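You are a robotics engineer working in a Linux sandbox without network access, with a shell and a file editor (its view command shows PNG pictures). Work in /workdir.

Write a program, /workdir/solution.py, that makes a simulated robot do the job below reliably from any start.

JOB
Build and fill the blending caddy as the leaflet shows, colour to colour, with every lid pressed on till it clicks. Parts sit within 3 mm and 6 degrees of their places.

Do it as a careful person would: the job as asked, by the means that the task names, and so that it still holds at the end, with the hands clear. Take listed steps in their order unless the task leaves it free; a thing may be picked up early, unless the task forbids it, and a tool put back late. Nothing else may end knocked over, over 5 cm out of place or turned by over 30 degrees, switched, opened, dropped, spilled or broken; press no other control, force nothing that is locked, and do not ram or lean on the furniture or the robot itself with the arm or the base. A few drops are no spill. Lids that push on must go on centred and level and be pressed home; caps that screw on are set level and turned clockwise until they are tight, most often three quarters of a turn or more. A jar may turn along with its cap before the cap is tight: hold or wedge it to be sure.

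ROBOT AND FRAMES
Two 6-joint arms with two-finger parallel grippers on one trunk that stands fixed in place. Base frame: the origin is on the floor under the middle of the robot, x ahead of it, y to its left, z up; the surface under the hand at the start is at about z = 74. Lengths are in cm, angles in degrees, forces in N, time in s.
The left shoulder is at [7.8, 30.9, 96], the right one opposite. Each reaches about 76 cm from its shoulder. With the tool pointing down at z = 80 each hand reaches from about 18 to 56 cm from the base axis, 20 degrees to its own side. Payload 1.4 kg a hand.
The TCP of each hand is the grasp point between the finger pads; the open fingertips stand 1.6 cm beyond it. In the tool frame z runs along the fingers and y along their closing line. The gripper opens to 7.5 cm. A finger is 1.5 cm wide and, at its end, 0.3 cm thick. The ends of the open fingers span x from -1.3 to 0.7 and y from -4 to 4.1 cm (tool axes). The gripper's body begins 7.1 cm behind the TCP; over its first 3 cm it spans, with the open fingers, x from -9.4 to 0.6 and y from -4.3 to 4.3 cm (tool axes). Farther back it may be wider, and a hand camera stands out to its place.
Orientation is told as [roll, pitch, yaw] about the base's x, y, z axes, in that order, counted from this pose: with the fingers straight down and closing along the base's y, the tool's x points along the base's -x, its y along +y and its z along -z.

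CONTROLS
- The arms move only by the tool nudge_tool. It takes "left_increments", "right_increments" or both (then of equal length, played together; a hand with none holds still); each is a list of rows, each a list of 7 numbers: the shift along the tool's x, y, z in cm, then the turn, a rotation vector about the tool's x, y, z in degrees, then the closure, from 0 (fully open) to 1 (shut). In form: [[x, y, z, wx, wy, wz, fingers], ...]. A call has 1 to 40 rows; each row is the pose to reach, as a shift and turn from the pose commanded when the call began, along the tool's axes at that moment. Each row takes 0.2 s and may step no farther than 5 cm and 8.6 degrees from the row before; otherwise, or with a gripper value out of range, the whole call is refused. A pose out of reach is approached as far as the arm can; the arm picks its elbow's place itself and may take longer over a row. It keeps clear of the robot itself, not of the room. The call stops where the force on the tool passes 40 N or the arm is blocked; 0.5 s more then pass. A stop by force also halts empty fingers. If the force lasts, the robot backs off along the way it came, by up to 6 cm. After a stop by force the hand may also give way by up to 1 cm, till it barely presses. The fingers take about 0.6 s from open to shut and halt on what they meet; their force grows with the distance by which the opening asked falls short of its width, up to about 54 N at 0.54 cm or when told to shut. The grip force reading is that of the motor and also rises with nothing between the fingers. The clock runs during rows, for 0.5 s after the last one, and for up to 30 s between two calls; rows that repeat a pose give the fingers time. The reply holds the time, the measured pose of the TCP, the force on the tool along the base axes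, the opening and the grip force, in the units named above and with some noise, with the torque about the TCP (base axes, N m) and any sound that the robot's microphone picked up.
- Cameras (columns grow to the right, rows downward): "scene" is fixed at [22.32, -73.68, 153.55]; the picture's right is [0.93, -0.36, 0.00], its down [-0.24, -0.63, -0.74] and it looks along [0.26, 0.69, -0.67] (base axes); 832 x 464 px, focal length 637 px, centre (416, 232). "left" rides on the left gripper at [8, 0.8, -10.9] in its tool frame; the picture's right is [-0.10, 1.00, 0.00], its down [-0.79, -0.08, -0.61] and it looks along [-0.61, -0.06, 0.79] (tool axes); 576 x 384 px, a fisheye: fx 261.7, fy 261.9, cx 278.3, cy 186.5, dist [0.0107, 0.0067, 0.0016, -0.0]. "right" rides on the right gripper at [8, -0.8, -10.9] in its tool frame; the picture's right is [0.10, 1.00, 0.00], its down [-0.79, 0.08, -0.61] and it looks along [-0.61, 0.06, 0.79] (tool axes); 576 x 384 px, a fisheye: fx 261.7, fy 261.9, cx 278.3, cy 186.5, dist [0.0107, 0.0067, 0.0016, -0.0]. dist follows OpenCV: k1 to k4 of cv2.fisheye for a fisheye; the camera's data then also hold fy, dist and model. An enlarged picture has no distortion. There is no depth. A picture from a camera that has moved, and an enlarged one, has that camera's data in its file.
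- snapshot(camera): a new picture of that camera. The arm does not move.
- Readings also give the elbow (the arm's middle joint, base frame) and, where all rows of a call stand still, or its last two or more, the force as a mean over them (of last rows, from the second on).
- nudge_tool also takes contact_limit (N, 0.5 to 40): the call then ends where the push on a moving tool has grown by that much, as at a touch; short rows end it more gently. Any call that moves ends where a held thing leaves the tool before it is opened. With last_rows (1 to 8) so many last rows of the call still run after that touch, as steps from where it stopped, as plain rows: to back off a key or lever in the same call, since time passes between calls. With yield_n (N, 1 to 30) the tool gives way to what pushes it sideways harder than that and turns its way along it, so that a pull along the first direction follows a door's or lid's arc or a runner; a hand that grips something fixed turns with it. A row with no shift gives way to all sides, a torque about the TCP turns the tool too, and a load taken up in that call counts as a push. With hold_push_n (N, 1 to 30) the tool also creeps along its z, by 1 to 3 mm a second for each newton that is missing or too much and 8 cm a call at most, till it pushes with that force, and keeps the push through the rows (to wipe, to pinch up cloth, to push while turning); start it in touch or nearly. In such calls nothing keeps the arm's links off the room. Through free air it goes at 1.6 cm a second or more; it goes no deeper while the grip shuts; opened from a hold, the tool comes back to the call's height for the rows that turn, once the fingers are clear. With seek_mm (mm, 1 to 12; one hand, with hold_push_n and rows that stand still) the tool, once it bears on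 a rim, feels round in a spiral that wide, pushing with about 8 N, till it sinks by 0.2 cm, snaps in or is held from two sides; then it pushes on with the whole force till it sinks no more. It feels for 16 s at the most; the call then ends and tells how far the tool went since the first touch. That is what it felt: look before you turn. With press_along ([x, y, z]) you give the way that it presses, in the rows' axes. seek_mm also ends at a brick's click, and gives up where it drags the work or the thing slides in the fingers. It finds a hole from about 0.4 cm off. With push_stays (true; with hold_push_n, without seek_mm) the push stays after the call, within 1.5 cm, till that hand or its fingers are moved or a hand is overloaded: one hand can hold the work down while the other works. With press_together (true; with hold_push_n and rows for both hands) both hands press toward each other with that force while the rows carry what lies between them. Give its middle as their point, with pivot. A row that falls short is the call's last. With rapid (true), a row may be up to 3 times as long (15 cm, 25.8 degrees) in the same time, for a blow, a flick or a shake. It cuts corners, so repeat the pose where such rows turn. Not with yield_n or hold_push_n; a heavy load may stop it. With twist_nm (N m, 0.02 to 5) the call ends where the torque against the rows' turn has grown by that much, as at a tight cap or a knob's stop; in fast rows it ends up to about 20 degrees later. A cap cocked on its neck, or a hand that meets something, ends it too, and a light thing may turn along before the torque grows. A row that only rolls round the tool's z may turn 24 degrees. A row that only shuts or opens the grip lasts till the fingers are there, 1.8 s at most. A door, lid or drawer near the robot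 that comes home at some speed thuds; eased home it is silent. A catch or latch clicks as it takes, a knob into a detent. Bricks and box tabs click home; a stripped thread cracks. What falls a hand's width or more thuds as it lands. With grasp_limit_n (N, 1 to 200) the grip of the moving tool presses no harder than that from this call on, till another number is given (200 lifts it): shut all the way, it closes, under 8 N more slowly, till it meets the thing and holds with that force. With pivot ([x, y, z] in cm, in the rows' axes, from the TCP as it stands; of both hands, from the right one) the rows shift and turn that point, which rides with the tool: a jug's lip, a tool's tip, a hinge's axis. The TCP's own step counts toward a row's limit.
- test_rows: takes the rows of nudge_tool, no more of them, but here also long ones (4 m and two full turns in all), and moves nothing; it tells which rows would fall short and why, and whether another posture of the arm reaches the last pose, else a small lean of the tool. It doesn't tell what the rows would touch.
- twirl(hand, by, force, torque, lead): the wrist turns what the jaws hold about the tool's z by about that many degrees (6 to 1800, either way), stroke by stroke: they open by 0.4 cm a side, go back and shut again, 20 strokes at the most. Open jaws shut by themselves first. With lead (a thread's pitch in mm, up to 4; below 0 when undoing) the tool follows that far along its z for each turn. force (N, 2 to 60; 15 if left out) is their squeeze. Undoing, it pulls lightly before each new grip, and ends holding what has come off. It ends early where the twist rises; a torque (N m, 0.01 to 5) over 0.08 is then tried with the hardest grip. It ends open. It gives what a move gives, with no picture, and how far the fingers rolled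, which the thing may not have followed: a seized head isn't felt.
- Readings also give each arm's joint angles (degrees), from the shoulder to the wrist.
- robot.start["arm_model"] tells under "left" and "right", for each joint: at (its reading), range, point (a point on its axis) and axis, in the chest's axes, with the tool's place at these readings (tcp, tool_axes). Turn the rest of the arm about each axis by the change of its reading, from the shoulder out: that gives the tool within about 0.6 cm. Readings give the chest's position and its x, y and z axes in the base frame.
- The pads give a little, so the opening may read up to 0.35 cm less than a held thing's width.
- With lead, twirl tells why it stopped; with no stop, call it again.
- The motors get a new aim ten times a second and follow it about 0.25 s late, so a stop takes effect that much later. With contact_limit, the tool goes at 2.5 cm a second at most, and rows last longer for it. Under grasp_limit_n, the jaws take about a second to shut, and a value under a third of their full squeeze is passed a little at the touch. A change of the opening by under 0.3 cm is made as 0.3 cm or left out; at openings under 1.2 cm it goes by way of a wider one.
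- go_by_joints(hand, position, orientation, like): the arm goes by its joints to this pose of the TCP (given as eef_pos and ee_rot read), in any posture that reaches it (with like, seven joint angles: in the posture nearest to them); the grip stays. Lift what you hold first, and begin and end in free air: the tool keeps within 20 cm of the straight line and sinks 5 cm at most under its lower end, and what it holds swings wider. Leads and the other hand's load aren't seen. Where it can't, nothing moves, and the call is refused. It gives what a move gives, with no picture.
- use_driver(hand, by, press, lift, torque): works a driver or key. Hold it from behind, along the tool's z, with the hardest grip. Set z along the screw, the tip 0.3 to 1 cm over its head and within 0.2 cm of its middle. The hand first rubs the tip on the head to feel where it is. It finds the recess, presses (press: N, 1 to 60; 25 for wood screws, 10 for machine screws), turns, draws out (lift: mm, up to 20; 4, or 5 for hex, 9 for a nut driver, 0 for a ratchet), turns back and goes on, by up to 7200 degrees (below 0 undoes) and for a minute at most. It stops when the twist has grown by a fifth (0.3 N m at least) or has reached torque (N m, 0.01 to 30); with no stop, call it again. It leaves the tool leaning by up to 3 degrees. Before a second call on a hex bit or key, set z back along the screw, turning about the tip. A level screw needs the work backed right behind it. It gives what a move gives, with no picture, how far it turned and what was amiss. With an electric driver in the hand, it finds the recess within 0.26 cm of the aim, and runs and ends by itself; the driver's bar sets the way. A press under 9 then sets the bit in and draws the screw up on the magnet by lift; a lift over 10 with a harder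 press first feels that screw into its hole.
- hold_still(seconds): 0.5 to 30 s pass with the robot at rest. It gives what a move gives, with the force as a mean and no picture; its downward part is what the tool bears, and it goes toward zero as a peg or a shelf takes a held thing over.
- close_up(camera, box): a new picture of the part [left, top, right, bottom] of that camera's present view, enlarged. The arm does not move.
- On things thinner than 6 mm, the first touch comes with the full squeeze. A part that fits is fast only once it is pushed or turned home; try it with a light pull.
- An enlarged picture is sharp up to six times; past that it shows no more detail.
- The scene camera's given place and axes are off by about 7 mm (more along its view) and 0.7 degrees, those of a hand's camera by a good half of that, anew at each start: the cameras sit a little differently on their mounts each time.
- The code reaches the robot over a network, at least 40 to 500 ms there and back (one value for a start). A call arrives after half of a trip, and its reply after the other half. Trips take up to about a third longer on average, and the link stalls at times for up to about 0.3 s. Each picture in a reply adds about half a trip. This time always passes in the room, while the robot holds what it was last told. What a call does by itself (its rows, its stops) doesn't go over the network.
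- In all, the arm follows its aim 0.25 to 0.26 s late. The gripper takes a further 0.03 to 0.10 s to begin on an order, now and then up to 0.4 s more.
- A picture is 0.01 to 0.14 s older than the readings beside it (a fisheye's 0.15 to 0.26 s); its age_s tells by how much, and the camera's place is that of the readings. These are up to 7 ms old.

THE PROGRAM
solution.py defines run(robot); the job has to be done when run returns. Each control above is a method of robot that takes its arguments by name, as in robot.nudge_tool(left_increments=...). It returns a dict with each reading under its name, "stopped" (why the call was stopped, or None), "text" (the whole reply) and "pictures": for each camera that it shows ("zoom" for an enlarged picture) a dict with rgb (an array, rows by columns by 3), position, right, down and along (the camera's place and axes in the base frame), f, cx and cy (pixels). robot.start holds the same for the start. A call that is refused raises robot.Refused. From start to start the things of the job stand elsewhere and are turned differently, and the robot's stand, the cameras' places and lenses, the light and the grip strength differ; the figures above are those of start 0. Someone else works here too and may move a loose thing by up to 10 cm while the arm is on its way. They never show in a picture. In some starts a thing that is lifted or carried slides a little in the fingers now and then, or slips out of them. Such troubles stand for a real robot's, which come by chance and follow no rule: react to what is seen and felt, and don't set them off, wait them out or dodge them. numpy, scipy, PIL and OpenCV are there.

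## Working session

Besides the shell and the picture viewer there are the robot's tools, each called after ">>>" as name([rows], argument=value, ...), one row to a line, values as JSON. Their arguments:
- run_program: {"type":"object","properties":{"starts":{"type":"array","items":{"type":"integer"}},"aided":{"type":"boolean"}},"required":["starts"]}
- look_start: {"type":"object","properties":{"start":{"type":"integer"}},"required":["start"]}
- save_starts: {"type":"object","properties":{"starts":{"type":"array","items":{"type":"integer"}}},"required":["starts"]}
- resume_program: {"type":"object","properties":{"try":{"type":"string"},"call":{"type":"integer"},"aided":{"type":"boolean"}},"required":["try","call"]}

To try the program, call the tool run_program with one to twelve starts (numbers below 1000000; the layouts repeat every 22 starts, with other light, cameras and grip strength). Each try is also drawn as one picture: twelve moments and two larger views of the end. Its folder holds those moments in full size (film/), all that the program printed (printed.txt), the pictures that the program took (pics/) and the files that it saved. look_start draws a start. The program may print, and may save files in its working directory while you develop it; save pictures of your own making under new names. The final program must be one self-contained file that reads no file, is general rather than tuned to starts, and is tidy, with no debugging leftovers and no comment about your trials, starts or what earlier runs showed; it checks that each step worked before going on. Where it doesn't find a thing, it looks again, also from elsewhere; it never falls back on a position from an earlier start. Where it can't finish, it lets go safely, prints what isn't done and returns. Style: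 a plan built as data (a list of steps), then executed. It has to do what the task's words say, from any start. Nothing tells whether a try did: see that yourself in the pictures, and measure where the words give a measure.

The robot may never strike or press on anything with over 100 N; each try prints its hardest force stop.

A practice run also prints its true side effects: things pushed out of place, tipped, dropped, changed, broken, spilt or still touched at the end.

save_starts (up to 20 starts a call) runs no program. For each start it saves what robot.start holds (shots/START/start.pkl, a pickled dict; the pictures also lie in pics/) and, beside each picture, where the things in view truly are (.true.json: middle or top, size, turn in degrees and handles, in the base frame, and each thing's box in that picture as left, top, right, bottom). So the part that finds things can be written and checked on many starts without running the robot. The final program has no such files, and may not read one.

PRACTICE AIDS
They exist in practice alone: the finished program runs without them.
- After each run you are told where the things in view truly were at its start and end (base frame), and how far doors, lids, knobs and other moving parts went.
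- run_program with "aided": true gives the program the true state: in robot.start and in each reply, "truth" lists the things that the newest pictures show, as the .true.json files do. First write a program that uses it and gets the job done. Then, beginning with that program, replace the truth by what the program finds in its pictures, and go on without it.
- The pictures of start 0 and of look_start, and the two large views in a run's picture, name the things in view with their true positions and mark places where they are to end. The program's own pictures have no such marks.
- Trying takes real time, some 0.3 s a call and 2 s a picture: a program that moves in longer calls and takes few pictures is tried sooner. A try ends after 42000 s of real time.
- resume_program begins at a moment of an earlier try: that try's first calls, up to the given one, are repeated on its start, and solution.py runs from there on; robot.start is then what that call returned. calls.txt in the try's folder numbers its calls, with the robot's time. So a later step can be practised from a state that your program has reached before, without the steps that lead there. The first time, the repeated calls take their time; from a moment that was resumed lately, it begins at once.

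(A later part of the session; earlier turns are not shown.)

```bash
cd /workdir; cat src/60_scene.py
```

```text
# ---------------------------------------------------------------- the table

CELL = 0.5
LEVELS = (TABLE + 0.5, BASE_TOP, BASE_TOP + 1.7, BASE_TOP + 7.3)  # the tops on which a fallen part may lie
GRID = np.stack(np.meshgrid(np.arange(14, 72, CELL), np.arange(-62, 62, CELL), 0.0, indexing="ij"), -1)[:, :, 0]


def cell_of(points):
    return np.clip(np.rint((points[..., :2] - GRID[0, 0, :2]) / CELL), 0, np.array(GRID.shape[:2]) - 1).astype(int)


def footprint(points, margin=0.0):
    """The cells of the map that lie under these points' hull or within a margin of it."""
    mask = np.ones(GRID.shape[:2], np.uint8)
    cv2.fillConvexPoly(mask, cv2.convexHull(cell_of(points)[:, ::-1].astype(np.int32)), 0)
    return cv2.distanceTransform(mask, cv2.DIST_L2, 5) * CELL <= margin


def depth_in(mask):
    """For each cell, how far it lies inside the mask (below zero: outside)."""
    inner, outer = (cv2.distanceTransform(m.astype(np.uint8), cv2.DIST_L2, 5) for m in (mask, ~mask))
    return (inner - outer + np.where(mask, -0.5, 0.5)) * CELL


def vote(views, height, test):
    """For each cell, in what share of the views that show it its colour at this height passes the test."""
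    points, yes, total = GRID + Z * height, 0, 0
    for view in views:
        steep = unit(view.eye - points)[..., 2] > 0.5
        seen = steep & view.shows(points.reshape(-1, 3)).reshape(steep.shape)
        yes, total = yes + seen * test(view.colours(points)), total + seen
    return yes / np.maximum(total, 1)


def slab(points, margin, top):
    """The smallest level box round these points, as a shape and its pose."""
    centre, size, angle = cv2.minAreaRect(points[:, :2].astype(np.float32))
    size = np.r_[np.add(size, 2 * margin), top - TABLE]
    return box(size, (0, 0, -size[2] / 2)), flat(*centre, top, rad(angle))


def find_leaflet(views):
    """The board that leans behind the work, by its two rows of drawings, as a list of shape and pose."""
    lean, columns = rot(Y * rad(29)), (15, 5, -5, -15)
    inked = [(0, y + aside, z) for y in columns for z in (5.5, 8, 19) for aside in (-2, 2)]
    blank = [(0, y + aside, z) for y in columns for z in (1.8, 15.2, 24) for aside in (-2, 2)]
    feet = np.array([(x, y, TABLE) for x in np.arange(48, 86, 1.5) for y in np.arange(-40, 46, 1.5)])
    yaws = rad(np.arange(-40, 41, 5))
    scores = np.zeros((len(yaws), len(feet)))
    for view, (k, yaw) in itertools.product(views, enumerate(yaws)):
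        for points, sign in ((inked, 1), (blank, -1)):
            scores[k] += sign * view.lookup(view.ink, feet[:, None] + points @ (rot(Z * yaw) @ lean).T).mean(1)
    k, foot = np.unravel_index(scores.argmax(), scores.shape)
    board = box((3, 45, 33), (0, 0, 15))
    return [(board, pose(rot(Z * yaws[k]) @ lean, feet[foot]))] if scores.max() > 0.8 else []


class Scene:
    """What is known of the things on the table."""

    def __init__(self):
        self.base = Part("base", None, base_shape(), np.eye(4))
        self.parts = {part.name: part for part in kit()}
        self.trays, self.rack, self.leaflet = [], [], []
        self.bare = self.mats = self.table = np.ones(GRID.shape[:2], bool)

    def chart(self, views):
        """Finds the leaflet, the trays, the bare table round the base, and so the table's extent."""
        self.leaflet = find_leaflet(views)
        mat = depth_in(vote(views, MAT, lambda hsv: likeness(hsv, "mat") > 0.5) > 0.45) > 0.7
        count, labels = cv2.connectedComponents((depth_in(mat) > -4).astype(np.uint8))
        mats = [GRID[mat & (labels == k)] for k in range(1, count)]
        self.trays, self.mats = [slab(cells, 1.3, MAT) for cells in mats if len(cells) * CELL ** 2 > 60], mat
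        plain = vote(views, TABLE, lambda hsv: (hsv[..., 1] < 0.13) & (hsv[..., 2] > 0.36)) > 0.45
        plain |= footprint(apply(self.base.T, self.base.shape.points), 1.0)
        labels = cv2.connectedComponents((depth_in(plain) > 1).astype(np.uint8))[1]
        self.bare = depth_in(labels == labels[tuple(cell_of(self.base.T[:3, 3]))]) > -1.2
        trays = [apply(T, shape.points) for shape, T in self.trays]
        self.table = footprint(np.vstack([GRID[self.bare], *trays]), 0.0)
        for points in trays + [apply(T, shape.points) for shape, T in self.leaflet]:
            self.bare &= ~footprint(points)

    def loose(self, without=()):
        return [part for part in self.parts.values()
                if part.carrier is None and part.local is not None and part not in without]

    def seat_of(self, part):
        """A part's seat in the base's frame, moved along with the part that is to bear it."""
        support = self.parts.get(part.support)
        if support is None or support.carrier is not self.base:
            return part.seat
        return levelled(support.local, 0) @ inv(levelled(support.seat, 0)) @ part.seat

    def caddy(self, without=(), awaited=None):
        """The base and what has been set on it, as one shape.

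        Edges at which two parts touch are left out, and those that an awaited part is to meet count the most.
        """
        parts = [part for part in self.parts.values() if part.carrier is self.base and part not in without]
        whole = joined([(self.base.shape, np.eye(4))] + [(part.shape, part.local) for part in parts])
        owners = np.repeat([self.base] + parts, [len(part.shape.rows) for part in [self.base] + parts])
        points, weights = whole.rows[:, :3], whole.rows[:, 15]
        for part in parts:
            weights *= np.where(owners == part, 0.3, ~part.touches(points, part.local))
        if awaited:
            weights[awaited.touches(points, self.seat_of(awaited))] *= 6
        whole.rows = whole.rows[weights > 0]
        return whole

    def ground(self):
        """What fingertips may come very close to."""
        base = [(self.base.shape, self.base.T)] if self.base.local is not None else []
        return joined([(TABLETOP, np.eye(4))] + base + self.trays + self.rack + self.leaflet)

    def things(self, without=()):
        """The parts that are in no hand."""
        parts = self.loose(without)
        parts += [part for part in self.parts.values() if part.carrier is self.base and part not in without]
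        return joined([(TABLETOP, shift(-9 * Z))] + [(part.shape, part.T) for part in parts])

    def fixtures(self, without=()):
        """The solids of the parts that are in no hand, and of the rack."""
        return self.things(without).solids[1:] + [solid for shape, T in self.rack for solid in placed(shape.solids, T)]

    def blockers(self, without=()):
        """The solids that may hide a part from a camera."""
        there = self.base.local is not None and self.base not in without
        return self.fixtures(without) + (placed(self.base.shape.solids, self.base.T) if there else [])

    def taken(self, points, without=()):
        """Which of these points are in or just over another known thing."""
        solids = self.fixtures(without)
        return np.min([outside(points, solid) for solid in solids] or [np.full(len(points), 9)], axis=0) < 0.25

    def vacant(self, cells, without=()):
        """For each cell of the map, how far it lies inside these cells and from the loose parts."""
        cells = cells & self.table & (GRID[..., 0] > 20)
        for part in self.loose(without):
            cells = cells & ~footprint(apply(part.T, part.shape.points), 0.5)
        return depth_in(cells)

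    def clearings(self, part):
        """Spots near a part's seat where there is room to lay it down, each with the map of that room."""
        seat, spots = (self.base.T @ part.seat)[:3, 3], []
        beside = ~footprint(apply(self.base.T, self.base.shape.points), 0.5)
        for cells, height in ((self.bare, TABLE), (self.mats, MAT)):
            depth = self.vacant(cells & beside, [part])
            spots += [(spot + Z * height, depth) for spot in GRID[::8, ::8][depth[::8, ::8] > 3.2]]
        return sorted(spots, key=lambda entry: norm(entry[0] - seat))[:24]

    def lying(self, part, T):
        """The ways in which a small part seen at T may lie: flat, or leaning on the edge of a tray."""
        for shape, tray in self.trays:
            local, half = apply(inv(tray), T[:3, 3])[:2], shape.points[:, :2].max(0)
            out = local - np.clip(local, 1 - half, half - 1)
            if norm(out) < 3.5:
                leaning = turned(levelled(T, TABLE + 0.65), np.cross(Z, unit(tray[:3, :2] @ out)) * rad(20), T[:3, 3])
                return [levelled(T, MAT)] + [leaning] * int(norm(out) > 0) + [levelled(T, TABLE)] * int(norm(out) > 2)
        return [levelled(T, TABLE)]

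    def posts(self, views):
        """The likeliest poses of boards that stand on a tray, by where all views see wood at several heights."""
        wood = np.mean([vote(views, MAT + height, lambda hsv: likeness(hsv, "wood")) for height in (2, 3.5, 5, 6.5)], 0)
        free = (depth_in(self.mats) > -3) & ~self.taken((GRID + Z * (MAT + 3)).reshape(-1, 3)).reshape(wood.shape)
        yaws, board, found = rad(np.arange(0, 180, 10)), np.linspace(-2 * Y, 2 * Y, 7), []
        cells = GRID[free]
        scores = np.zeros((len(yaws), len(cells)))
        for (k, yaw), (x, weight) in itertools.product(enumerate(yaws), ((0, 1), (-2, -0.3), (2, -0.3))):
            scores[k] += weight * wood[tuple(cell_of(cells[:, None] + (board + X * x) @ rot(Z * yaw).T).T)].mean(0)
        while len(found) < 5 and scores.size and scores.max() > 0.3:
            k, cell = np.unravel_index(scores.argmax(), scores.shape)
            found.append(flat(*cells[cell, :2], MAT, yaws[k]))
            scores[:, norm(cells - cells[cell], axis=1) < 4] = 0
        return found

    def guesses(self, part, views, cells):
        """The merit, view and pose of each fit of a part that is worth a closer look."""
        rest, small = shift(Z * part.kind.foot), part.kind in (CUBE, LID)
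        spots = GRID[cells]
        spots = spots[~self.taken(spots + apply(rest, part.centre), [part])]
        solids, fits = self.blockers([part]), []
        posts = self.posts(views) if part.kind is UPRIGHT else []
        if part.kind is BLENDER:
            solids = solids + [hull(corners((200, 200, 1), Z * (part.kind.foot + HANDLE - 0.9)))]
        for view in views:
            for T in posts or candidates(view, part.shape, rest, spots, 2 if part.kind is RAIL else 4, solids):
                for guess in self.lying(part, T) if small else [T]:
                    found = fit(view, part.shape, guess, spread(0.4, 0.3, 5 if small else 1.5, 7), solids)
                    if found.good(0.4, 20):
                        fits.append((merit(found) - 0.005 * norm(view.eye - T[:3, 3]), view, found.T))
        return fits

    def spot(self, parts, views, cells):
        """Gives each of these parts the likeliest place on these cells that no other part has."""
        ranked = []
        for part in parts:
            part.put(None)
        for part in parts:
            fits = self.guesses(part, views, cells)
            for score, view, T in fits:
                backing = [s for s, other, U in fits if other is not view and norm(U[:2, 3] - T[:2, 3]) < 1.8]
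                ranked.append((score + 0.4 * max(backing + [0.2]), part, T))
        for _, part, T in sorted(ranked, key=lambda entry: -entry[0]):
            if part.local is None and not self.taken(apply(T, part.centre)[None])[0]:
                part.put(T)

    def sightings(self, part, view, spots, count):
        """Rough poses in which a part may have come to rest on these spots, by the colours in a view."""
        solids, below = self.blockers([part]), self.below(part)
        rests = [shift(Z * height) for height in (part.kind.foot, BASE_TOP + part.seat[2, 3])]
        rests += [raised(T, level) for T in part.rests() for level in LEVELS]
        found = []
        for rest in rests:
            for T in candidates(view, part.shape, rest, spots, count, solids):
                new = all(apart(T, other) > 1 for other in found)
                if new and room(below, part.shape, T) < 1.3 and not self.buried(part, T):
                    found.append(T)
        return found

    def below(self, part):
        return joined([(self.ground(), np.eye(4)), (self.things([part]), np.eye(4))])

    def buried(self, part, T):
        """Whether a part at T would have its middle inside something else."""
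        return clearance(apply(T, part.centre)[None], [*TABLETOP.solids, *self.blockers([part])]) < -0.15

    def recognise(self, part, view, around, radius):
        """The best fit in a near view of a part that may lie in any way within a radius of a point."""
        solids, below = self.blockers([part]), self.below(part)
        spots = GRID[self.table & (norm(GRID[..., :2] - around[:2], axis=2) < radius)]

        def tried(T, turn):
            middle = apply(T, part.centre)
            sigma = hinged(np.eye(3), T[:3, 3] - middle) @ spread(0.3, 1, 6, 4 if part.kind is RAIL else 9)
            sigma[:3, 2] = 1.2 * unit(middle - view.eye)
            found = fit(view, part.shape, turned(T, turn, middle), sigma, solids)
            afloat = max(room(below, part.shape, found.T), TABLE - apply(found.T, part.shape.points)[:, 2].min())
            found.share *= np.clip(1.8 - afloat, 0, 1) * (not self.buried(part, found.T))
            return found

        fits = [Fit(np.eye(4))]
        for T in self.sightings(part, view, spots, 3):
            yaws = range(0, 360, 180 if part.kind is UPRIGHT else 30) if 0.5 < tilt_of(T) < 2 else (0, 30, 60)
            fits += [tried(T, Z * rad(yaw)) for yaw in yaws[:1 if part.kind is RAIL else None]]
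            if max(fits, key=evidence).good(0.9, 150):
                break
        for _ in range(2):
            leads = sorted(fits, key=lambda found: found.count * found.share)[-3:]
            if not max(fits, key=evidence).good(0.9, 100):
                leans = [rot(Z * k * math.pi / 4) @ X * rad(8 if part.kind is RAIL else 20) for k in range(8)]
                fits += [tried(lead.T, lean) for lead in leads for lean in leans if lead.good(0.3, 10)]
        return max(fits, key=evidence)

    def hints(self, part, views):
        """A few points at which wide views show something like a part that is lying in any way."""
        solids, points = self.blockers([part]), []
        fits = [fit(view, part.shape, T, spread(0.5, 0.6, 5, 10), solids)
                for view in views for T in self.sightings(part, view, GRID[self.table], 2)]
        for found in sorted(fits, key=lambda found: found.count * found.share, reverse=True):
            point = apply(found.T, part.centre)
            if all(norm(point - other) > 5 for other in points):
                points.append(point)
        return points[:3]

    def spot_all(self, views):
        """Finds the rail, the blenders that hang side by side in their rack, and then the rest."""
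        blenders = [part for part in self.parts.values() if part.kind is BLENDER]
        self.spot([self.parts["rail"]] + blenders, views, self.table)
        seen = {part: part.T[:3, 3] for part in blenders if part.local is not None}
        rows = [[part for part in seen if norm(seen[part] - point) < 20] for point in seen.values()]
        row = max(rows, key=len, default=[])
        if len(row) > 2:
            self.spot([part for part in blenders if part not in row], views,
                      footprint(np.array([seen[part] for part in row]), 6))
            feet = np.array([part.T[:3, 3] for part in blenders if part.local is not None])
            along = np.linalg.svd(feet[:, :2] - feet[:, :2].mean(0))[2][0]
            top = flat(*feet[:, :2].mean(0), np.median(feet[:, 2]) + HANDLE, math.atan2(along[1], along[0]))
            self.rack = [(box((25, 4.4, 7), -3.5 * Z), top)]
        self.spot([part for part in self.parts.values() if part.kind in (CUBE, LID, UPRIGHT)], views, self.table)


TABLETOP = box((200, 200, 10), (0, 0, TABLE - 5))
```

```bash
cd /workdir; cat src/70_planner.py
```

```text
# ---------------------------------------------------------------- planning

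CHANCE = np.random.default_rng(0)


@dataclass
class Grip:
    """A way to take a thing: the tool's pose in the thing's frame, and the gap before and after closing."""
    arm: Arm
    G: np.ndarray
    width: float
    opening: float
    cost: float
    out: np.ndarray = None  # the direction from which the hand comes and in which it leaves
    direct: bool = True     # the thing goes to its seat without being laid down on the way


@dataclass
class Place:
    T: np.ndarray
    cost: float


def cost_of(option):
    return option.cost


def turns_of(kind):
    return [pose(rot(Z * 2 * math.pi * k / kind.turns)) for k in range(kind.turns)]


def nearest_turn(kind, T, like):
    """Of the poses that look the same as T, the one that is nearest to another."""
    return min((T @ turn for turn in turns_of(kind)), key=lambda U: norm(between(U, like)[3:]))


def depth_of(tool, part):
    """How far the fingertips reach below the top of a part."""
    return apply(part.T, part.shape.points)[:, 2].max() - apply(tool, FINGERTIP)[:, 2].min()


class Planner:
    """Judges poses and paths of a hand among the things that are there.

    Its margins grow with care; whim adds chance to its costs, so that a new try need not repeat a failed one.
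    """

    def __init__(self, scene, without=(), care=1.0, whim=0.0):
        self.scene, self.ground, self.things = scene, scene.ground(), scene.things(without)
        self.care, self.whim = care, whim

    @staticmethod
    def leeway(arm, q, gap):
        """How far a posture keeps from the joints' stops and from the trunk, in usual margins."""
        hand = apply(chain(arm.root, q)[0], hand_shape(gap).points)
        return min(slack(q) / rad(3), (clearance(hand, TRUNK) + 0.3) / 0.6)

    def reaches(self, arm, q, gap):
        return slack(q) > 0 and self.leeway(arm, q, gap) > self.care

    def strain(self, arm, T, gap, lift):
        """How awkward it is to stand at T with this opening and to rise from there."""
        gap, postures = round(gap, 1), [arm.joints(T), arm.joints(raised(T, lift))]
        if not all(self.reaches(arm, q, gap) for q in postures):
            return math.inf
        hand = hand_shape(gap)
        clear = min(room(self.ground, hand, T) + 0.4, room(self.things, hand, T) + 0.3)
        if clear < 0.3 * self.care:
            return math.inf
        return (0.4 * (rad(12) / min(map(slack, postures))) ** 2 + (0.45 / clear) ** 3 + 0.2 * postures[0][5] ** 2
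                + (tilt_of(T @ pose(DOWN)) / rad(25)) ** 2 + self.whim * CHANCE.random())

    def grips(self, arm, part, lying):
        """The ways in which a hand can take a part that is lying at this pose."""
        for hold, turn in itertools.product(part.kind.pinches, turns_of(part.kind)):
            across = (lying @ turn)[:3, :3] @ hold.across
            if abs(across[2]) > 0.6:
                continue
            ahead = unit(np.cross(across, Z))
            frame = pose(np.c_[ahead, across, np.cross(ahead, across)], apply(lying @ turn, hold.middle))
            for pitch in rad(np.arange(-60, 61, 5)):
                grip = self.grip_at(arm, part, hold, frame, pitch)
                if grip.cost < math.inf:
                    yield replace(grip, G=inv(lying) @ grip.G)

    def grip_at(self, arm, part, hold, frame, pitch):
        """The best depth and opening for one pinch and one lean of the hand; its G is the pose in the room."""
        best = Grip(arm, None, hold.width, 0, math.inf)
        for higher, spare in itertools.product((0, 0.25, 0.35 * hold.bite), (1.4, 0.9, 0.6)):
            T, opening = frame @ pinch(Z * (higher - hold.bite / 2), 0, pitch, hold.bite - higher), hold.width + spare
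            if slack(arm.joints(T)) < 0:
                break
            cost = hold.cost + 0.4 / spare + 4 * higher
            cost += sum(40 * math.exp(-norm(between(T, U) * (0.5, 0.5, 3, 2, 2, 2))) for U in part.fumbles)
            if cost + 0.3 < best.cost:
                strain = self.strain(arm, T, opening, part.kind.entry + 2.5)
                cost += strain if strain < math.inf else 15 + self.strain(arm, T, opening, 0)
                best = min(best, Grip(arm, T, hold.width, opening, cost), key=cost_of)
        return best

    def way_out(self, part, grip):
        """Straight up, or else back along the fingers, if the hand and the part can leave that way."""
        T, gap = part.T @ grip.G, round(grip.opening, 1)
        hanging = part.kind is BLENDER and tilt_of(part.T) < 0.5
        movers = ((hand_shape(gap), T), (part.shape, part.T))
        for out, length in ((Z, part.kind.entry + 2.5), (-T[:3, 2], 6))[:1 if hanging else 2]:
            rooms = np.array([[room(self.things, shape, shift(out * k) @ U) for shape, U in movers] for k in range(7)])
            free = part.middle[2] > LEVELS[-1] - 1 or (rooms > np.minimum(rooms[0], 0) - 0.25).all()
            if free and self.reaches(grip.arm, grip.arm.joints(shift(out * length) @ T), gap):
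                return out
        return None

    def setting(self, arm, part, G, width):
        """The easiest way round in which a part held by G goes to its seat, in the base's frame."""
        options, lift = [], 0.25 * (part.kind is CUBE)
        grazing = max(0, 0.6 - unit(apply(G, arm.camera[:3, 3]) - part.centre)[2]) * (part.kind in (CUBE, LID))
        for turn in turns_of(part.kind):
            seat = self.scene.seat_of(part) @ turn
            T = raised(self.scene.base.T @ seat, lift) @ G
            options.append(Place(seat, self.strain(arm, T, width + 0.5, part.kind.entry + 2) + 40 * grazing ** 2))
        return min(options, key=cost_of)

    def staging(self, arm, part, G, width):
        """The easiest pose, as nearly upright as may be, in which a part held by G is laid on the table."""
        best = Place(None, math.inf)
        for (rest, berths), turn in itertools.product(self.berths(part), turns_of(part.kind)):
            drop = max(0, 0.1 - apply(rest @ turn @ G, hand_shape(round(width, 1)).points)[:, 2].min())
            if drop > 0.9 / self.care or tilt_of(rest @ turn @ G @ pose(DOWN)) > rad(65):
                continue
            for berth in itertools.takewhile(lambda berth: berth.cost + 10 * drop + 2 < best.cost, berths):
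                strain = self.strain(arm, raised(berth.T @ turn @ G, drop + 0.1), width + 0.6, 3)
                best = min(best, Place(berth.T @ turn, berth.cost + 10 * drop + strain), key=cost_of)
        return best

    @functools.lru_cache(1)
    def berths(self, part):
        """For each way of resting, the places where there is room for a part, the best first.

        On its side it is righted most easily when its top does not point away from the robot.
        As a last resort, a held part is put down just as it hangs in the hand.
        """
        seat, clearings, result = (self.scene.base.T @ part.seat)[:3, 3], self.scene.clearings(part), []
        rests = [(rest, 60 * (part.kind is BLENDER and tilt_of(rest) < 1.2)) for rest in part.rests()]
        if isinstance(part.carrier, Arm):
            rests.append((part.resting(DOWN @ part.local[:3, :3]), 200))
        for rest, risk in rests:
            tilt, places = tilt_of(rest), []
            for (spot, depth), yaw in itertools.product(clearings, range(0, 360, 30)):
                T = flat(*spot, rad(yaw)) @ rest
                if depth[tuple(cell_of(apply(T, part.shape.points)).T)].min() > 0.8:
                    cost = tilt * (35 + 20 * max(0, T[0, 2] + 0.1) + 10 * CHANCE.random()) + risk
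                    places.append(Place(T, cost + 0.1 * norm(spot - seat)))
            result.append((rest, sorted(places, key=cost_of)))
        return result

    def best_grip(self, arms, part):
        """The grip that takes a part most easily to its seat or to where it can be taken anew, if there is one.

        A part that was seen too deep in what bears it is reckoned to lie higher.
        """
        best, least = None, math.inf
        for higher in (0, 0.4, 0.8):
            lying = raised(part.T, higher)
            grips = sorted((grip for arm in arms for grip in self.grips(arm, part, lying)), key=cost_of)
            for direct, detour in ((True, 0), (False, 8 * (1 + part.regrips) ** 2)):
                sequel, known = self.setting if direct else self.staging, {}
                for grip in itertools.takewhile(lambda grip: grip.cost + detour < least, grips):
                    alike = (grip.arm.side, grip.width, *np.round(grip.G[2], 1))
                    if alike not in known:
                        known[alike] = detour + sequel(grip.arm, part, grip.G, grip.width).cost
                    out = self.way_out(part, grip) if grip.cost + known[alike] < least else None
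                    if out is not None:
                        best, least = replace(grip, out=out, direct=direct), grip.cost + known[alike]
            if best:
                break
        return best

    def pull(self, arms, part):
        """For a part that is hard to grip: an arm, a pose of its shut fingers on it, and a pull to a freer spot."""
        below, line = self.scene.below(part), part.middle + np.outer(np.arange(0, 5, 0.05), Z)
        top = line[part.touches(line, part.T)][-1] - 0.25 * Z
        least, pulls = min(0, room(below, part.shape, part.T)) - 0.1, []
        for length, bearing in itertools.product((2.5, 5), range(0, 360, 40)):
            pull = rot(Z * rad(bearing)) @ X * length
            free = all(room(below, part.shape, shift(pull * t) @ part.T) > least for t in (0.25, 0.5, 0.75, 1))
            if free and top[2] < TABLE + 6 and self.scene.table[tuple(cell_of(top + 1.5 * pull))]:
                costs = sorted(grip.cost for arm in arms for grip in self.grips(arm, part, shift(pull) @ part.T))
                pulls += [(sum(costs[:5]) + 50 * max(0, 5 - len(costs)), pull)] if costs else []
        for _, pull in sorted(pulls, key=lambda option: option[0]):
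            options = []
            for arm, yaw, pitch in itertools.product(arms, range(0, 360, 20), range(-60, 61, 10)):
                T = pinch(top + 0.6 * unit(pull), rad(yaw), rad(pitch), 0)
                options.append((self.strain(arm, T, 0, 0.8) + self.strain(arm, shift(pull) @ T, 0, 2), arm, T))
            cost, arm, T = min(options, key=lambda option: option[0])
            if cost < math.inf:
                return arm, T, pull
        raise Trouble(f"there is no way to take the {part.name}")

    def vantages(self, arms, point):
        """Postures in which a hand's camera looks down on a point, the easiest first and each from another side."""
        options, eyes = [], []
        for arm, yaw, pitch, height in itertools.product(arms, range(0, 360, 30), range(-45, 31, 15), (13, 18)):
            T = pinch(np.r_[point[:2], TABLE + 1], rad(yaw), rad(pitch), 0) @ shift(-Z * height)
            if room(self.things, hand_shape(OPEN), T) > 2.5:
                options.append((self.strain(arm, T, OPEN, 0) + 0.1 * height, arm, T))
        for cost, arm, T in sorted(options, key=lambda option: option[0]):
            eye = apply(T, arm.camera[:3, 3])
            if cost < math.inf and all(norm(eye - other) > 11 for other in eyes):
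                eyes.append(eye)
                yield arm, arm.joints(T)

    def way(self, arm, goal, load=None):
        """The postures of the lowest clear way to a goal posture."""
        gap = round(max(arm.gap, OPEN * (1 - arm.closure)), 1)
        moving = joined([(hand_shape(gap), np.eye(4))] + ([(load.shape, load.local)] if load else []))
        fixed = joined([(self.ground, np.eye(4)), (self.things, np.eye(4))])

        def over(q, height):
            T, out = raised(arm.pose_at(q), max(0, height - arm.pose_at(q)[2, 3])), rot(Z * q[0]) @ X
            tries = (arm.joints(shift(out * k) @ T) for k in sorted(range(-12, 9), key=abs))
            return next((p for p in tries if self.reaches(arm, p, gap)), q)

        def clear(q):
            """Near its ends, a way need not be much freer than they are."""
            T = arm.pose_at(q)
            need = min(1.5, *[end - 0.2 * abs(end) - 0.1 + 0.4 * norm(between(T, U)[:2]) for end, U in ends])
            return self.leeway(arm, q, gap) > tightest and room(fixed, moving, T) > need

        ends = [(room(fixed, moving, T), T) for T in (arm.T, arm.pose_at(goal))]
        tightest = min(self.care, *[self.leeway(arm, q, gap) - 0.5 for q in (arm.q, goal)])
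        lowest = min(arm.T[2, 3], arm.pose_at(goal)[2, 3])
        for rise, roundabout in itertools.product((0, 1.5, 3, 5, 7.5, 10, 13, 17, 22), (0, 1)):
            way = [arm.q, over(arm.q, lowest + rise), over(goal, lowest + rise), goal]
            if roundabout:
                middle = arm.pose_at((way[1] + way[2]) / 2)
                way.insert(2, over(arm.joints(shift((5, 0, 0)) @ middle), lowest + rise))
            legs = [(a, b) for a, b in zip(way, way[1:]) if norm(b - a) > 1e-3]
            if all(clear(q) for a, b in legs for q in arm.ramp(a, b, 1.5)):
                return [b for _, b in legs] or [goal]
        raise Trouble("there is no clear way for the arm")


def way_for_base(scene, roots, heading):
    """Poses along which to slide the base, keeping about its heading, until each arm reaches its share with ease."""
    depth = scene.vacant(scene.bare)
    rim = np.vstack([np.linspace(a, b, 14) for a, b, _ in Shape().sides((0, 0, 0), np.array((25.2, 13)))])
    shares = (np.array([(x, POCKET_ROW, 0) for x in (-2 * PITCH, 2 * PITCH)]),
              np.array([(x, SLOT_ROW, 0) for x in (-SLOT_X, SLOT_X)]))
    start = np.r_[scene.base.T[:2, 3], yaw_of(scene.base.T)]

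    def lay(points, places):
        c, s = np.cos(places[..., 2:]), np.sin(places[..., 2:])
        return np.stack([places[..., :1] + c * points[:, 0] - s * points[:, 1],
                         places[..., 1:2] + s * points[:, 0] + c * points[:, 1]], -1)

    def along(moves, count):
        t = np.linspace(0, 1, count + 1)[1:, None]
        return start + np.concatenate([moves[:, None, :3] * t, moves[:, None, :3] + moves[:, None, 3:] * t], 1)

    def cost(moves):
        places = along(moves, 8)
        cells = cell_of(lay(rim, places))
        squeezed = np.maximum(0, np.linspace(0.2, 2, 16) - depth[cells[..., 0], cells[..., 1]].min(2))
        total = 30 * (squeezed ** 2).sum(1) + 0.5 * norm(moves.reshape(-1, 2, 3) * (1, 1, 25), axis=2).sum(1)
        total += 20 * np.maximum(0, deg(np.abs(wrap(places[:, -1, 2] - heading))) - 20)
        for points, root in zip(shares, roots):
            points = lay(points, places[:, -1])
            total += (np.maximum(0, norm(points - root[:2], axis=2) - 45) ** 2).sum(1)
            total += (np.maximum(0, 28 - points[..., 0]) ** 2).sum(1)
        return total

    random, sigma = np.random.default_rng(0), np.array([8, 4, 0.15] * 2)
    moves = np.vstack([np.zeros(6), random.normal((-6, 0, 0) * 2, sigma, (2500, 6))])
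    for size in (0.4, 0.2, 0.1, 0.05):
        best = moves[np.argsort(cost(moves))[:20]]
        moves = np.vstack([best, np.repeat(best, 40, 0) + size * sigma * random.normal(size=(800, 6))])
    if cost(np.zeros((1, 6)))[0] < 1.3 * cost(best[:1])[0] + 40:
        return []
    return [flat(x, y, BASE_TOP, yaw) for x, y, yaw in along(best[:1], 6)[0]]
```

```bash
cd /workdir; cat src/75_hands.py
```

```text
# ---------------------------------------------------------------- looking

LOOKOUTS = rad([[25, 8, 84, 85, 0, 0], [10, 28, 65, 75, 0, 0], [-16, 28, 65, 75, 0, 0], [-42, 28, 65, 75, 0, 0],
                [-32, 10, 84, 83, 0, 0]])
WIDE_BOX, FINGER_BOX = (110, 0, 446, 260), (180, 90, 376, 286)


class Hands:
    """Both arms: how they get about, and what they find out with their cameras."""

    def __init__(self, robot):
        self.robot = robot
        self.arms = [Arm(robot, side) for side in ("left", "right")]
        self.scene = Scene()
        self.base = self.scene.base
        self.heading = 0.0
        self.setbacks = 0

    def planner(self, without=(), care=1.0):
        return Planner(self.scene, without, care, whim=2.0 * self.setbacks)

    def load(self, arm):
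        return next((part for part in self.scene.parts.values() if part.carrier is arm), None)

    def park(self, arm):
        if norm(arm.aim - arm.posture(REST)) > 0.1:
            arm.swing(self.planner(care=0.3).way(arm, arm.posture(REST), self.load(arm)))

    def travel(self, arm, q):
        self.park(self.arms[arm is self.arms[0]])
        load = self.load(arm)
        arm.swing(self.planner(care=0.3).way(arm, q, load), pace=2.5 if load else 3.5, rest=3)

    def check_hold(self, arm):
        part = self.load(arm)
        if part and arm.gap < 0.45:
            part.lose()
            raise Trouble(f"the {part.name} has slipped from the hand")

    def back_off(self):
        """After a setback: lifts the hands clear, and gives up the place of whatever has left them."""
        for arm in self.arms:
            with contextlib.suppress(Trouble):
                arm.play([arm.aim] * 4)
            with contextlib.suppress(Trouble):
                self.check_hold(arm)
            if arm.T[2, 3] < TABLE + 18:
                with contextlib.suppress(Trouble):
                    arm.glide(raised(arm.T, 2 + (self.load(arm).kind.entry if self.load(arm) else 1)), lead=0)

    # ------------------------------------------------------------ from afar

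    def sweep(self):
        """Wide views of the whole table, each with the arm that took it."""
        views = []
        for arm in self.arms:
            for q in LOOKOUTS + rad(CHANCE.normal(size=LOOKOUTS.shape) * (4, 1, 1, 0, 2, 8)) * min(self.setbacks, 1):
                arm.swing([arm.posture(q)], rest=3)
                views.append((arm, arm.enlarge(WIDE_BOX)))
                if arm.mount_share < 0.9 and q[0] < 0:
                    self.find_fingers(arm)
            arm.swing([arm.posture(REST)])
        return views

    @staticmethod
    def find_fingers(arm):
        """Measures how the camera sits on the hand."""
        view = arm.enlarge(FINGER_BOX)
        view.T, view.eye, view.covers = view.held_at, view.held_at[:3, 3], []
        found = fit(view, fingers_shape(view.gap), np.eye(4), spread(0.4, 0.4, 0.25, 0.25))
        if found.good() and found.share > arm.mount_share:
            arm.mount, arm.mount_share = inv(found.T), found.share

    def find_base(self, view):
        """The best fit of the caddy anywhere in a view."""
        mounted = [part for part in self.scene.parts.values() if part.carrier is self.base]
        solids, caddy = self.scene.blockers(mounted + [self.base]), self.scene.caddy()
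        fits = [fit(view, caddy, T, spread(0.8, 1.5, 3, 4), solids)
                for T in candidates(view, self.base.shape, shift(Z * BASE_TOP), GRID.reshape(-1, 3), 3)]
        return max(fits, key=lambda found: found.count, default=Fit(None))

    def calibrate(self, views):
        """Finds the offsets of the joints that make all views agree on one level base."""
        records = []
        for arm, view in views:
            found = self.find_base(arm.place(view))
            if found.good(0.75, 150):
                doubt = 4 * np.linalg.inv(found.information + 1e-6 * np.eye(6)) + spread(0.1, 0.1, 0.25, 0.25) ** 2
                records.append((arm, view, inv(view.T) @ found.T, np.linalg.cholesky(np.linalg.inv(doubt)).T))
                self.base.put(found.T)
        if len({arm.side for arm, *_ in records}) < 2:
            raise Trouble("the base was not seen from both hands")

        def misses(x):
            self.arms[0].offsets, self.arms[1].offsets = x[:6], x[6:12]
            self.base.put(flat(x[12], x[13], BASE_TOP, x[14]))
            return np.concatenate([x[:12] / rad(2)] + [
                weight @ between(arm.pose_at(view.q) @ arm.mount @ view.held_at @ seen, self.base.T)
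                for arm, view, seen, weight in records])

        first = np.r_[np.zeros(12), self.base.T[:2, 3], yaw_of(self.base.T)]
        misses(least_squares(misses, first, loss="soft_l1", f_scale=2).x)

    def survey(self):
        for arm in self.arms:
            arm.swing([arm.posture(REST)])
        views = self.sweep()
        if not all(arm.mount_share for arm in self.arms):
            raise Trouble("the fingers are not seen clearly")
        self.calibrate(views)
        self.heading = yaw_of(self.base.T)
        views = [arm.place(view) for arm, view in views]
        self.scene.chart(views)
        self.scene.spot_all(views)

    def overlook(self, point, radius, count):
        """Views of the table round a point from several sides, each taken with an empty hand."""
        arms = [arm for arm in self.arms if not self.load(arm)]
        for arm, q in itertools.islice(self.planner().vantages(arms, point), count):
            self.travel(arm, q)
            yield arm.look(corners((2 * radius, 2 * radius, 0), (*point[:2], MAT)))

    def look_all_over(self):
        for arm in self.arms:
            self.park(arm)
        return [view for _, view in self.sweep()]

    def search(self, part):
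        """Looks for a part round the place where it last was, and then wherever its colour shows."""
        def places():
            if part.last is not None:
                yield part.last, 14
            yield from ((point, 6) for point in self.scene.hints(part, self.look_all_over()))

        for point, radius in places():
            best = Fit(None)
            for view in self.overlook(point, radius, 3):
                best = max(best, self.scene.recognise(part, view, point, radius), key=evidence)
                if best.good(0.85, 150):
                    break
            if evidence(best) > 52:
                return part.put(best.T)
        raise Trouble(f"the {part.name} is not to be found")

    def search_base(self):
        """Looks for the base, if it has gone missing."""
        def views():
            yield from self.overlook(self.base.last, 20, 2)
            yield from self.look_all_over()

        if self.base.last is None:
            return
        for view in views():
            found = self.find_base(view)
            if found.good(0.65, 120):
                self.base.last = None
                return self.base.put(levelled(found.T, BASE_TOP))
        raise Trouble("the base is not to be found")

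    # ------------------------------------------------------------ from near by

    def see_caddy(self, view, first, without=(), awaited=None):
        """Fits the caddy to a view: the first from this side, or one that follows it."""
        others = [part for part in (*map(self.load, self.arms), *without) if part]
        solids = [solid for part in others + self.scene.loose() for solid in placed(part.shape.solids, part.T)]
        guess = levelled(self.base.T, BASE_TOP) if first else self.base.T
        caddy = self.scene.caddy(without, awaited)
        sigmas = (spread(0.15, 0.15, 0.4, 0.4), spread(0.6, 0.4, 1, 1.5), spread(1.2, 0.5, 1.5, 4),
                  hinged(view.T[:3, :3], guess[:3, 3] - view.eye) @ spread(0.7, 0.7, 3, 2))
        best = Fit(None)
        for sigma in sigmas[1:] if first else sigmas[:2]:
            found = fit(view, caddy, guess, sigma, solids)
            best = found if found.share > best.share + 0.05 else best
            if best.good(0.72):
                break
        if not best.good(0.6 if first else 0.5):
            self.base.last = self.base.middle
            raise Trouble("the base is not where it was")
        self.base.put(best.T)

    def see_whole_caddy(self, arm, without=()):
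        self.see_caddy(arm.look(apply(self.base.T, self.base.shape.points)), True, without)

    def see_held(self, view, part):
        """Fits a held part, which may have slid or swung between the fingers; says whether it is seen."""
        arm, solids, before = part.carrier, self.scene.blockers(), part.T
        closing, pads = arm.T[:3, 1], apply(arm.T, Z)
        self.check_hold(arm)

        def tried(view, T, slide, swing):
            sigma = hinged(arm.T[:3, :3], T[:3, 3] - pads) * (slide, 0.08, slide, rad(1), rad(swing), rad(1))
            found = fit(view, part.shape, T, sigma, solids, glare=0.3)
            found.share *= clearance(apply(inv(found.T) @ arm.T, BETWEEN_PADS), part.shape.solids) < 0.15
            return found

        best = tried(view, before, 0.15, 2)
        if not best.good(0.85, 20):
            best = max(best, tried(view, before, 0.5, 10), key=merit)
        if not best.good(0.8, 20):
            wide = arm.look(part.surroundings(4))
            other = max((tried(wide, raised(turned(before, closing * rad(swing), pads), -slide), 0.5, 8)
                         for swing in range(-90, 91, 15) for slide in (0, 1.2)), key=merit)
            if merit(other) > merit(tried(wide, best.T, 0.15, 2)) + 0.05:
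                best = other
        if best.good(0.62, 20):
            part.put(nearest_turn(part.kind, best.T, before), arm)
        if apart(before, part.T) > 1.5:
            raise Trouble(f"the {part.name} has shifted in the hand")
        return best.good(0.62, 20)

    def see_loose(self, view, part):
        """Fits a loose part to a near view; says whether it is there."""
        solids = self.scene.blockers([part])
        sigma = spread(0.5, 0.3, 4 if part.kind in (CUBE, LID) else 1.2, 2 if part.kind is RAIL else 6)
        best = fit(view, part.shape, part.T, sigma, solids)
        if not best.good(0.7 if part.kind in (BLENDER, UPRIGHT) else 0.85):
            best = max(best, self.scene.recognise(part, view, part.middle, 3.5), key=evidence)
        if best.good(0.62, 45):
            part.put(nearest_turn(part.kind, fit(view, part.shape, best.T, 0.5 * sigma, solids, False).T, part.T))
        return best.good(0.62, 45)

    def see_neighbours(self, view, part):
        for other in self.scene.loose([part]):
            if other.kind is not RAIL and norm(other.middle - part.middle) < 9 and view.shows(other.middle)[0]:
                found = fit(view, other.shape, other.T, spread(0.6, 0.3, 3, 6), self.scene.blockers([other]))
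                if found.good(0.8, 40):
                    other.put(found.T)

    def see_seated(self, view, part):
        """Fits a part that has been set on the caddy; gives the fit and how far it is from its seat."""
        self.see_caddy(view, False, [part])
        solids, seat = self.scene.blockers([part]), self.base.T @ self.scene.seat_of(part)
        steps = hinged(np.eye(3), part.T[:3, 3] - part.middle)
        found = fit(view, part.shape, part.T, steps @ spread(0.12, 0.15, 1.5, 1.5), solids, glare=0.2)
        if not found.good(0.85):
            loose = fit(view, part.shape, part.T, steps @ spread(0.3, 0.4, 6, 4), solids, glare=0.2)
            found = loose if loose.share > found.share + 0.1 else found
        found.T = nearest_turn(part.kind, found.T, seat)
        return found, between(seat, found.T) * (1, 1, 1, 1, 1, part.kind is not BLENDER)
```

```bash
cd /workdir; cat src/80_builder.py src/90_plan.py
```

```text
# ---------------------------------------------------------------- doing the job

class Builder(Hands):
    """The steps of the job. Each can be begun again after a setback."""

    def draw_base(self):
        """Slides the base to where the arms reach all of it with ease, as far as that can be done."""
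        for _ in range(4):
            self.search_base()
            way = way_for_base(self.scene, [arm.root for arm in self.arms], self.heading)
            if not way:
                return
            try:
                self.drag(way)
            except Trouble as trouble:
                print(f"Sliding the base: {trouble}.")
                self.base.last = self.base.middle
                self.back_off()

    def drag(self, way):
        """Pinches the base in two of its pockets, takes some of its weight and slides it along."""
        planner, options = self.planner(), []
        for arm, x, yaw, pitch in itertools.product(self.arms, (-PITCH, 0, PITCH), (1, -1), range(-30, 31, 10)):
            G = pinch(np.array((x, POCKET_ROW, -0.5)), yaw * math.pi / 2, rad(pitch), 0.5)
            strains = [planner.strain(arm, raised(T @ G, 1), 7.0, 2) for T in [self.base.T] + way[1::2]]
            count = int(np.isfinite(np.cumsum(strains)).sum())
            if count > 1 and slack(arm.joints(self.base.T @ G)) > rad(5):
                options.append((np.mean(strains[:count]) + abs(x) - 5 * count, arm, G, 2 * count - 2))
        if not options:
            raise Trouble("no hand reaches the base")
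        _, arm, G, count = min(options, key=lambda option: option[0])
        arm.open_to(7.0)
        self.travel(arm, arm.joints(raised(self.base.T @ G, 3)))
        self.see_whole_caddy(arm)
        self.close_in(arm, self.base.T @ G, 0.9 * Z)
        hold = inv(levelled(self.base.T, BASE_TOP)) @ arm.T
        try:
            arm.grip(2 * PITCH - 3.43, 54)
            start = arm.T
            for T in [levelled(self.base.T, BASE_TOP)] * 2 + way[:count] + way[count - 1:count]:
                height = min(arm.T[2, 3] + 0.03 * (arm.force[2] + 4.5), start[2, 3] + 0.3)
                arm.glide(raised(T @ hold, height - start[2, 3]), 0.5, 1)
            arm.glide(arm.T, lead=0)
        finally:
            self.base.put(levelled(arm.T @ inv(hold), BASE_TOP))
            arm.open_to(6.2)
        arm.glide(raised(arm.T, 3.5), lead=0)
        self.see_whole_caddy(arm)

    @staticmethod
    def close_in(arm, T, away):
        """Brings open fingers round a thing from this far away."""
        arm.approach(shift(away) @ T, Z, 0.12)
        arm.glide(T, 0.5, contact_limit=12)
        arm.settle(T, Z, 0.07, 2)

    def fit_in(self, name):
        """Brings a part to its seat from wherever it is, and makes sure of it there."""
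        part = self.scene.parts[name]
        self.search_base()
        if part.carrier in self.arms and self.setbacks % (6 if part.kind is BLENDER else 2) == 0:
            self.lay_down(part)
        for _ in range(5):
            if part.local is None:
                self.search(part)
            direct = part.carrier is not None or self.pick(part).direct
            if part.carrier is self.base:
                self.review(part)
            elif direct and self.setting(part).cost < math.inf:
                self.insert(part)
            else:
                self.lay_down(part)
            if part.carrier is self.base and part.kind is LID and not part.fast:
                self.press(part)
            if part.fast:
                return
        raise Trouble(f"the {name} is not in its place")

    def pick(self, part):
        """Takes up a loose part; gives the grip."""
        for change in (1.5, 1.5, 2, 2.5):
            grip, before = self.planner([part]).best_grip(self.arms, part), part.T
            if grip is None or len(part.fumbles) > 2:
                self.draw_out(part)
                raise Trouble(f"the {part.name} lay where it could not be gripped")
            arm, T = grip.arm, part.T @ grip.G
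            arm.open_to(grip.opening)
            depth = depth_of(T, part) if grip.out is Z else 3.5
            self.travel(arm, arm.joints(shift(grip.out * (depth + 1.5)) @ T))
            view = arm.look(part.surroundings(4))
            if not self.see_loose(view, part):
                part.lose()
                raise Trouble(f"the {part.name} is not where it was")
            self.see_neighbours(view, part)
            clear = room(self.scene.things([part]), hand_shape(round(grip.opening, 1)), part.T @ grip.G)
            if apart(before, part.T) < change and clear > 0.1:
                break
        else:
            raise Trouble(f"the {part.name} seems to lie differently at each look")
        try:
            self.close_in(arm, part.T @ grip.G, grip.out * (depth + 0.5))
            arm.grip(grip.width, part.kind.squeeze)
        except Trouble:
            part.fumbles.append(part.T @ grip.G)
            arm.open_to(grip.opening)
            arm.glide(shift(grip.out * depth) @ arm.T, lead=0)
            raise
        part.local, part.carrier, part.fumbles = inv(grip.G), arm, []
        arm.glide(shift(grip.out * (part.kind.entry + 1.2 if grip.out is Z else 6)) @ arm.T, 0.6)
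        if not self.see_held(arm.look(part.surroundings(0.5)), part):
            raise Trouble(f"the {part.name} is not seen in the hand")
        return grip

    def draw_out(self, part):
        """Has a part looked for anew; where looking does not help, first slides it away under the fingertips."""
        fumbled, part.fumbles = part.fumbles, []
        try:
            if fumbled or self.setbacks % 2:
                arm, T, pull = self.planner([part], 0.5).pull(self.arms, part)
                G = inv(part.T) @ T
                arm.open_to(0)
                self.travel(arm, arm.joints(shift(pull + 2.5 * Z) @ T))
                if self.see_loose(arm.look(part.surroundings(4)), part) and apart(T, part.T @ G) < 2.5:
                    arm.approach(raised(part.T @ G, 0.7), 1.6 * Z, 0.15)
                    self.lower(arm, part.T @ G, 0, 2.5)
                    arm.glide(shift(pull) @ arm.T, 0.4)
                    arm.glide(raised(arm.T, 2), lead=0)
        finally:
            part.lose()

    def setting(self, part):
        return Planner(self.scene, care=0.4).setting(part.carrier, part, inv(part.local), part.carrier.gap)

    def line_up(self, part, seat):
        """Measures the held part and its place in one picture."""
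        around = apply(self.base.T @ seat, corners((8, 8, 0), Z * part.kind.entry))
        view = part.carrier.look(np.vstack([apply(part.T, part.shape.points), around]))
        if not self.see_held(view, part):
            raise Trouble(f"the {part.name} is not seen in the hand")
        self.see_caddy(view, False, awaited=part)
        if self.setting(part).cost == math.inf:
            raise Trouble(f"the {part.name} cannot be set in as it is held")

    def insert(self, part):
        """Lines a held part up with its seat and lowers it; where it meets a rim, lifts it and lines it up anew."""
        arm, entry, seat = part.carrier, part.kind.entry, self.setting(part).T

        def above(height, aside=(0, 0, 0)):
            return raised(self.base.T @ shift(aside) @ seat, height) @ inv(part.local)

        self.travel(arm, arm.joints(above(entry + 1.8)))
        self.see_whole_caddy(arm)
        self.line_up(part, seat)
        arm.heard = ""
        for peck in range(8):
            arm.approach(above(entry + 0.45), part.local[:3, 3], 0.1, lead=1 if peck == 0 else 0)
            self.line_up(part, seat)
            aside = rot(Z * 2.4 * peck) @ X * 0.05 * (peck > 2)
            arm.approach(above(entry + 0.2, aside), part.local[:3, 3], 0.04, tries=5)
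            if self.lower(arm, above(0, aside), entry, 4.5 + 0.5 * peck) < part.kind.home:
                break
        else:
            raise Trouble(f"the {part.name} does not go in")
        self.check_hold(arm)
        self.let_go(part, self.base.T @ seat, self.base)
        part.fast = part.kind is LID and "snap" in arm.heard
        self.inspect(arm, part)

    @staticmethod
    def lower(arm, T, entry, force):
        """Lowers the tool towards T until something bears it; gives the height above T at which that is."""
        rest, before = arm.force[2], math.inf
        for _ in range(24):
            height, push = between(T, arm.T)[2], arm.force[2] - rest
            if push > force and (before - height < 0.1 or push > 2 * force) or height < -0.8:
                break
            step = 0.2 if height > entry - 0.4 else np.clip(0.5 * height, 0.2, 0.8)
            arm.glide(raised(T, height - step), 0.4, 3)
            before = height
        return height

    @staticmethod
    def let_go(part, T, carrier=None):
        arm = part.carrier
        arm.glide(arm.T, lead=0.3)
        part.put(T, carrier)
        arm.open_to(arm.gap + 0.7)
        arm.glide(raised(arm.T, max(3, depth_of(arm.T, part) + 1.5)), lead=0)

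    def lay_down(self, part):
        """Lays a held part on a clear spot, from where it can be taken anew."""
        arm = part.carrier
        T = self.planner(care=0.4).staging(arm, part, inv(part.local), arm.gap).T
        if T is None:
            raise Trouble(f"there is no room to lay the {part.name} down")
        self.travel(arm, arm.joints(raised(T @ inv(part.local), 2.5)))
        self.see_held(arm.look(part.surroundings(0.5)), part)
        arm.approach(raised(T @ inv(part.local), 1.4), part.local[:3, 3], 0.15)
        self.lower(arm, T @ inv(part.local), 0, 3.5)
        self.let_go(part, T)
        part.regrips += 1

    def inspect(self, arm, part):
        """Checks that a part sits in its place; one that does not counts as loose again."""
        view = arm.look(part.surroundings(3.5))
        found, miss = self.see_seated(view, part)
        if not found.good():
            part.lose()
            raise Trouble(f"the {part.name} is not seen in its place")
        rise = miss[2] + norm(miss[3:5]) * norm(part.shape.points[:, :2], axis=1).max()
        if norm(miss[:2]) > part.kind.play or rise > part.kind.play + 0.14 or norm(miss[3:]) > rad(5):
            part.fast = False
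            part.put(found.T)
            raise Trouble(f"the {part.name} sits awry")
        T = nearest_turn(part.kind, self.base.T @ self.scene.seat_of(part), found.T)
        if part.kind is not LID:
            sigma = spread(0.15 if part.kind is BLENDER else 0.04, 0.015, 0.1, 0.3 if part.kind is RAIL else 1)
            T = fit(view, part.shape, T, sigma, self.scene.blockers([part]), glare=0.2).T
        part.local = levelled(inv(self.base.T) @ T, part.seat[2, 3])
        part.fast |= part.kind is not LID

    def review(self, part):
        """Goes back to a part on the caddy to inspect it."""
        arms = [arm for arm in self.arms if not self.load(arm)]
        for arm, q in itertools.islice(self.planner().vantages(arms, part.middle), 1):
            self.travel(arm, q)
            self.see_whole_caddy(arm, [part])
            self.inspect(arm, part)

    def press(self, part):
        """Presses on the middle of a lid with the shut fingers until it clicks."""
        planner, options = self.planner([part]), []
        for arm, yaw, pitch in itertools.product(self.arms, range(0, 360, 30), range(-30, 31, 10)):
            G = pinch(Z * 1.1, rad(yaw), rad(pitch), 0)
            q = arm.joints(part.T @ G)
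            effort = np.abs(arm.torques(q, Z * 25)[3:]).max() ** 2 + 0.5 * norm(q - arm.q)
            options.append((planner.strain(arm, raised(part.T @ G, 0.7), 0.0, 2) + effort, arm, G))
        cost, arm, G = min(options, key=lambda option: option[0])
        if cost == math.inf:
            raise Trouble(f"no hand reaches the {part.name}")
        arm.open_to(0)
        self.travel(arm, arm.joints(raised(part.T @ G, 2.5)))
        self.see_whole_caddy(arm, [part])
        self.inspect(arm, part)
        arm.approach(raised(part.T @ G, 0.6), 1.6 * Z, 0.08)
        rest, arm.heard = arm.force[2], ""
        self.lower(arm, part.T @ G, 0, 3)
        for _ in range(8):
            if "snap" in arm.heard or arm.force[2] - rest > 30:
                break
            arm.play([arm.aim + arm.torques(arm.q, -Z * 5) / STIFFNESS * t for t in (0.5, 1, 1, 1)])
        part.fast = "snap" in arm.heard
        arm.glide(raised(arm.T, 2.5), lead=0)
        if not part.fast:
            raise Trouble(f"the {part.name} has not clicked")

    def check_caddy(self):
        """Looks the finished caddy over, and sees again to any part that does not show in its place."""
        doubtful = {part for part in self.scene.parts.values() if not part.fast}
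        if not doubtful:
            self.search_base()
            doubtful = set(self.scene.parts.values())
            for x in (-PITCH, PITCH):
                for view in self.overlook(apply(self.base.T, X * x), 14, 1):
                    self.see_caddy(view, True)
                    doubtful -= {part for part in doubtful if self.shows_seated(view, part)}
        for part in self.scene.parts.values():
            if part in doubtful:
                self.fit_in(part.name)

    def shows_seated(self, view, part):
        """Whether what is to be seen of a part lies where it should."""
        found = fit(view, part.shape, part.T, spread(0.08, 0.08, 1, 1), self.scene.blockers([part]))
        return found.good(0.6, 10) or part.kind is CUBE

    def stand_clear(self):
        """Lays down whatever is still held and takes the hands away."""
        for arm in self.arms:
            if self.load(arm):
                self.lay_down(self.load(arm))
        for arm in self.arms:
            self.park(arm)


# ---------------------------------------------------------------- the plan

@dataclass(frozen=True)
class Step:
    words: str
    action: object
    arguments: tuple = ()
    tries: int = 12


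PLAN = [
    Step("find the parts", Builder.survey, tries=3),
    Step("draw the base within reach", Builder.draw_base, tries=2),
    *[Step(f"set the {colour} ink cube in its pocket", Builder.fit_in, (f"{colour} cube",)) for colour in COLOURS],
    *[Step(f"press the {colour} lid on", Builder.fit_in, (f"{colour} lid",)) for colour in COLOURS],
    *[Step(f"stand the {nth} upright in its slot", Builder.fit_in, (f"{nth} upright",)) for nth in ("first", "second")],
    Step("lay the rail on the uprights", Builder.fit_in, ("rail",)),
    *[Step(f"hang the {colour} blender in the rail", Builder.fit_in, (f"{colour} blender",)) for colour in COLOURS],
    Step("look the caddy over", Builder.check_caddy, tries=4),
]
LAST_STEP = Step("take the hands clear", Builder.stand_clear, tries=4)


def perform(builder, step):
    """Tries a step until it has worked; says whether it has."""
    for setbacks in range(step.tries):
        builder.setbacks = setbacks
        try:
            step.action(builder, *step.arguments)
            return True
        except (Trouble, builder.robot.Refused, ValueError) as trouble:
            print(f"Trying to {step.words}: {trouble}.")
            builder.back_off()
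    return False


def run(robot):
    builder, left = Builder(robot), list(PLAN)
    while left and perform(builder, left[0]):
        left.pop(0)
    if not perform(builder, LAST_STEP):
        left.append(LAST_STEP)
    print("Not done: " + "; ".join(step.words for step in left) if left else "Done: the caddy is built and filled.")
```

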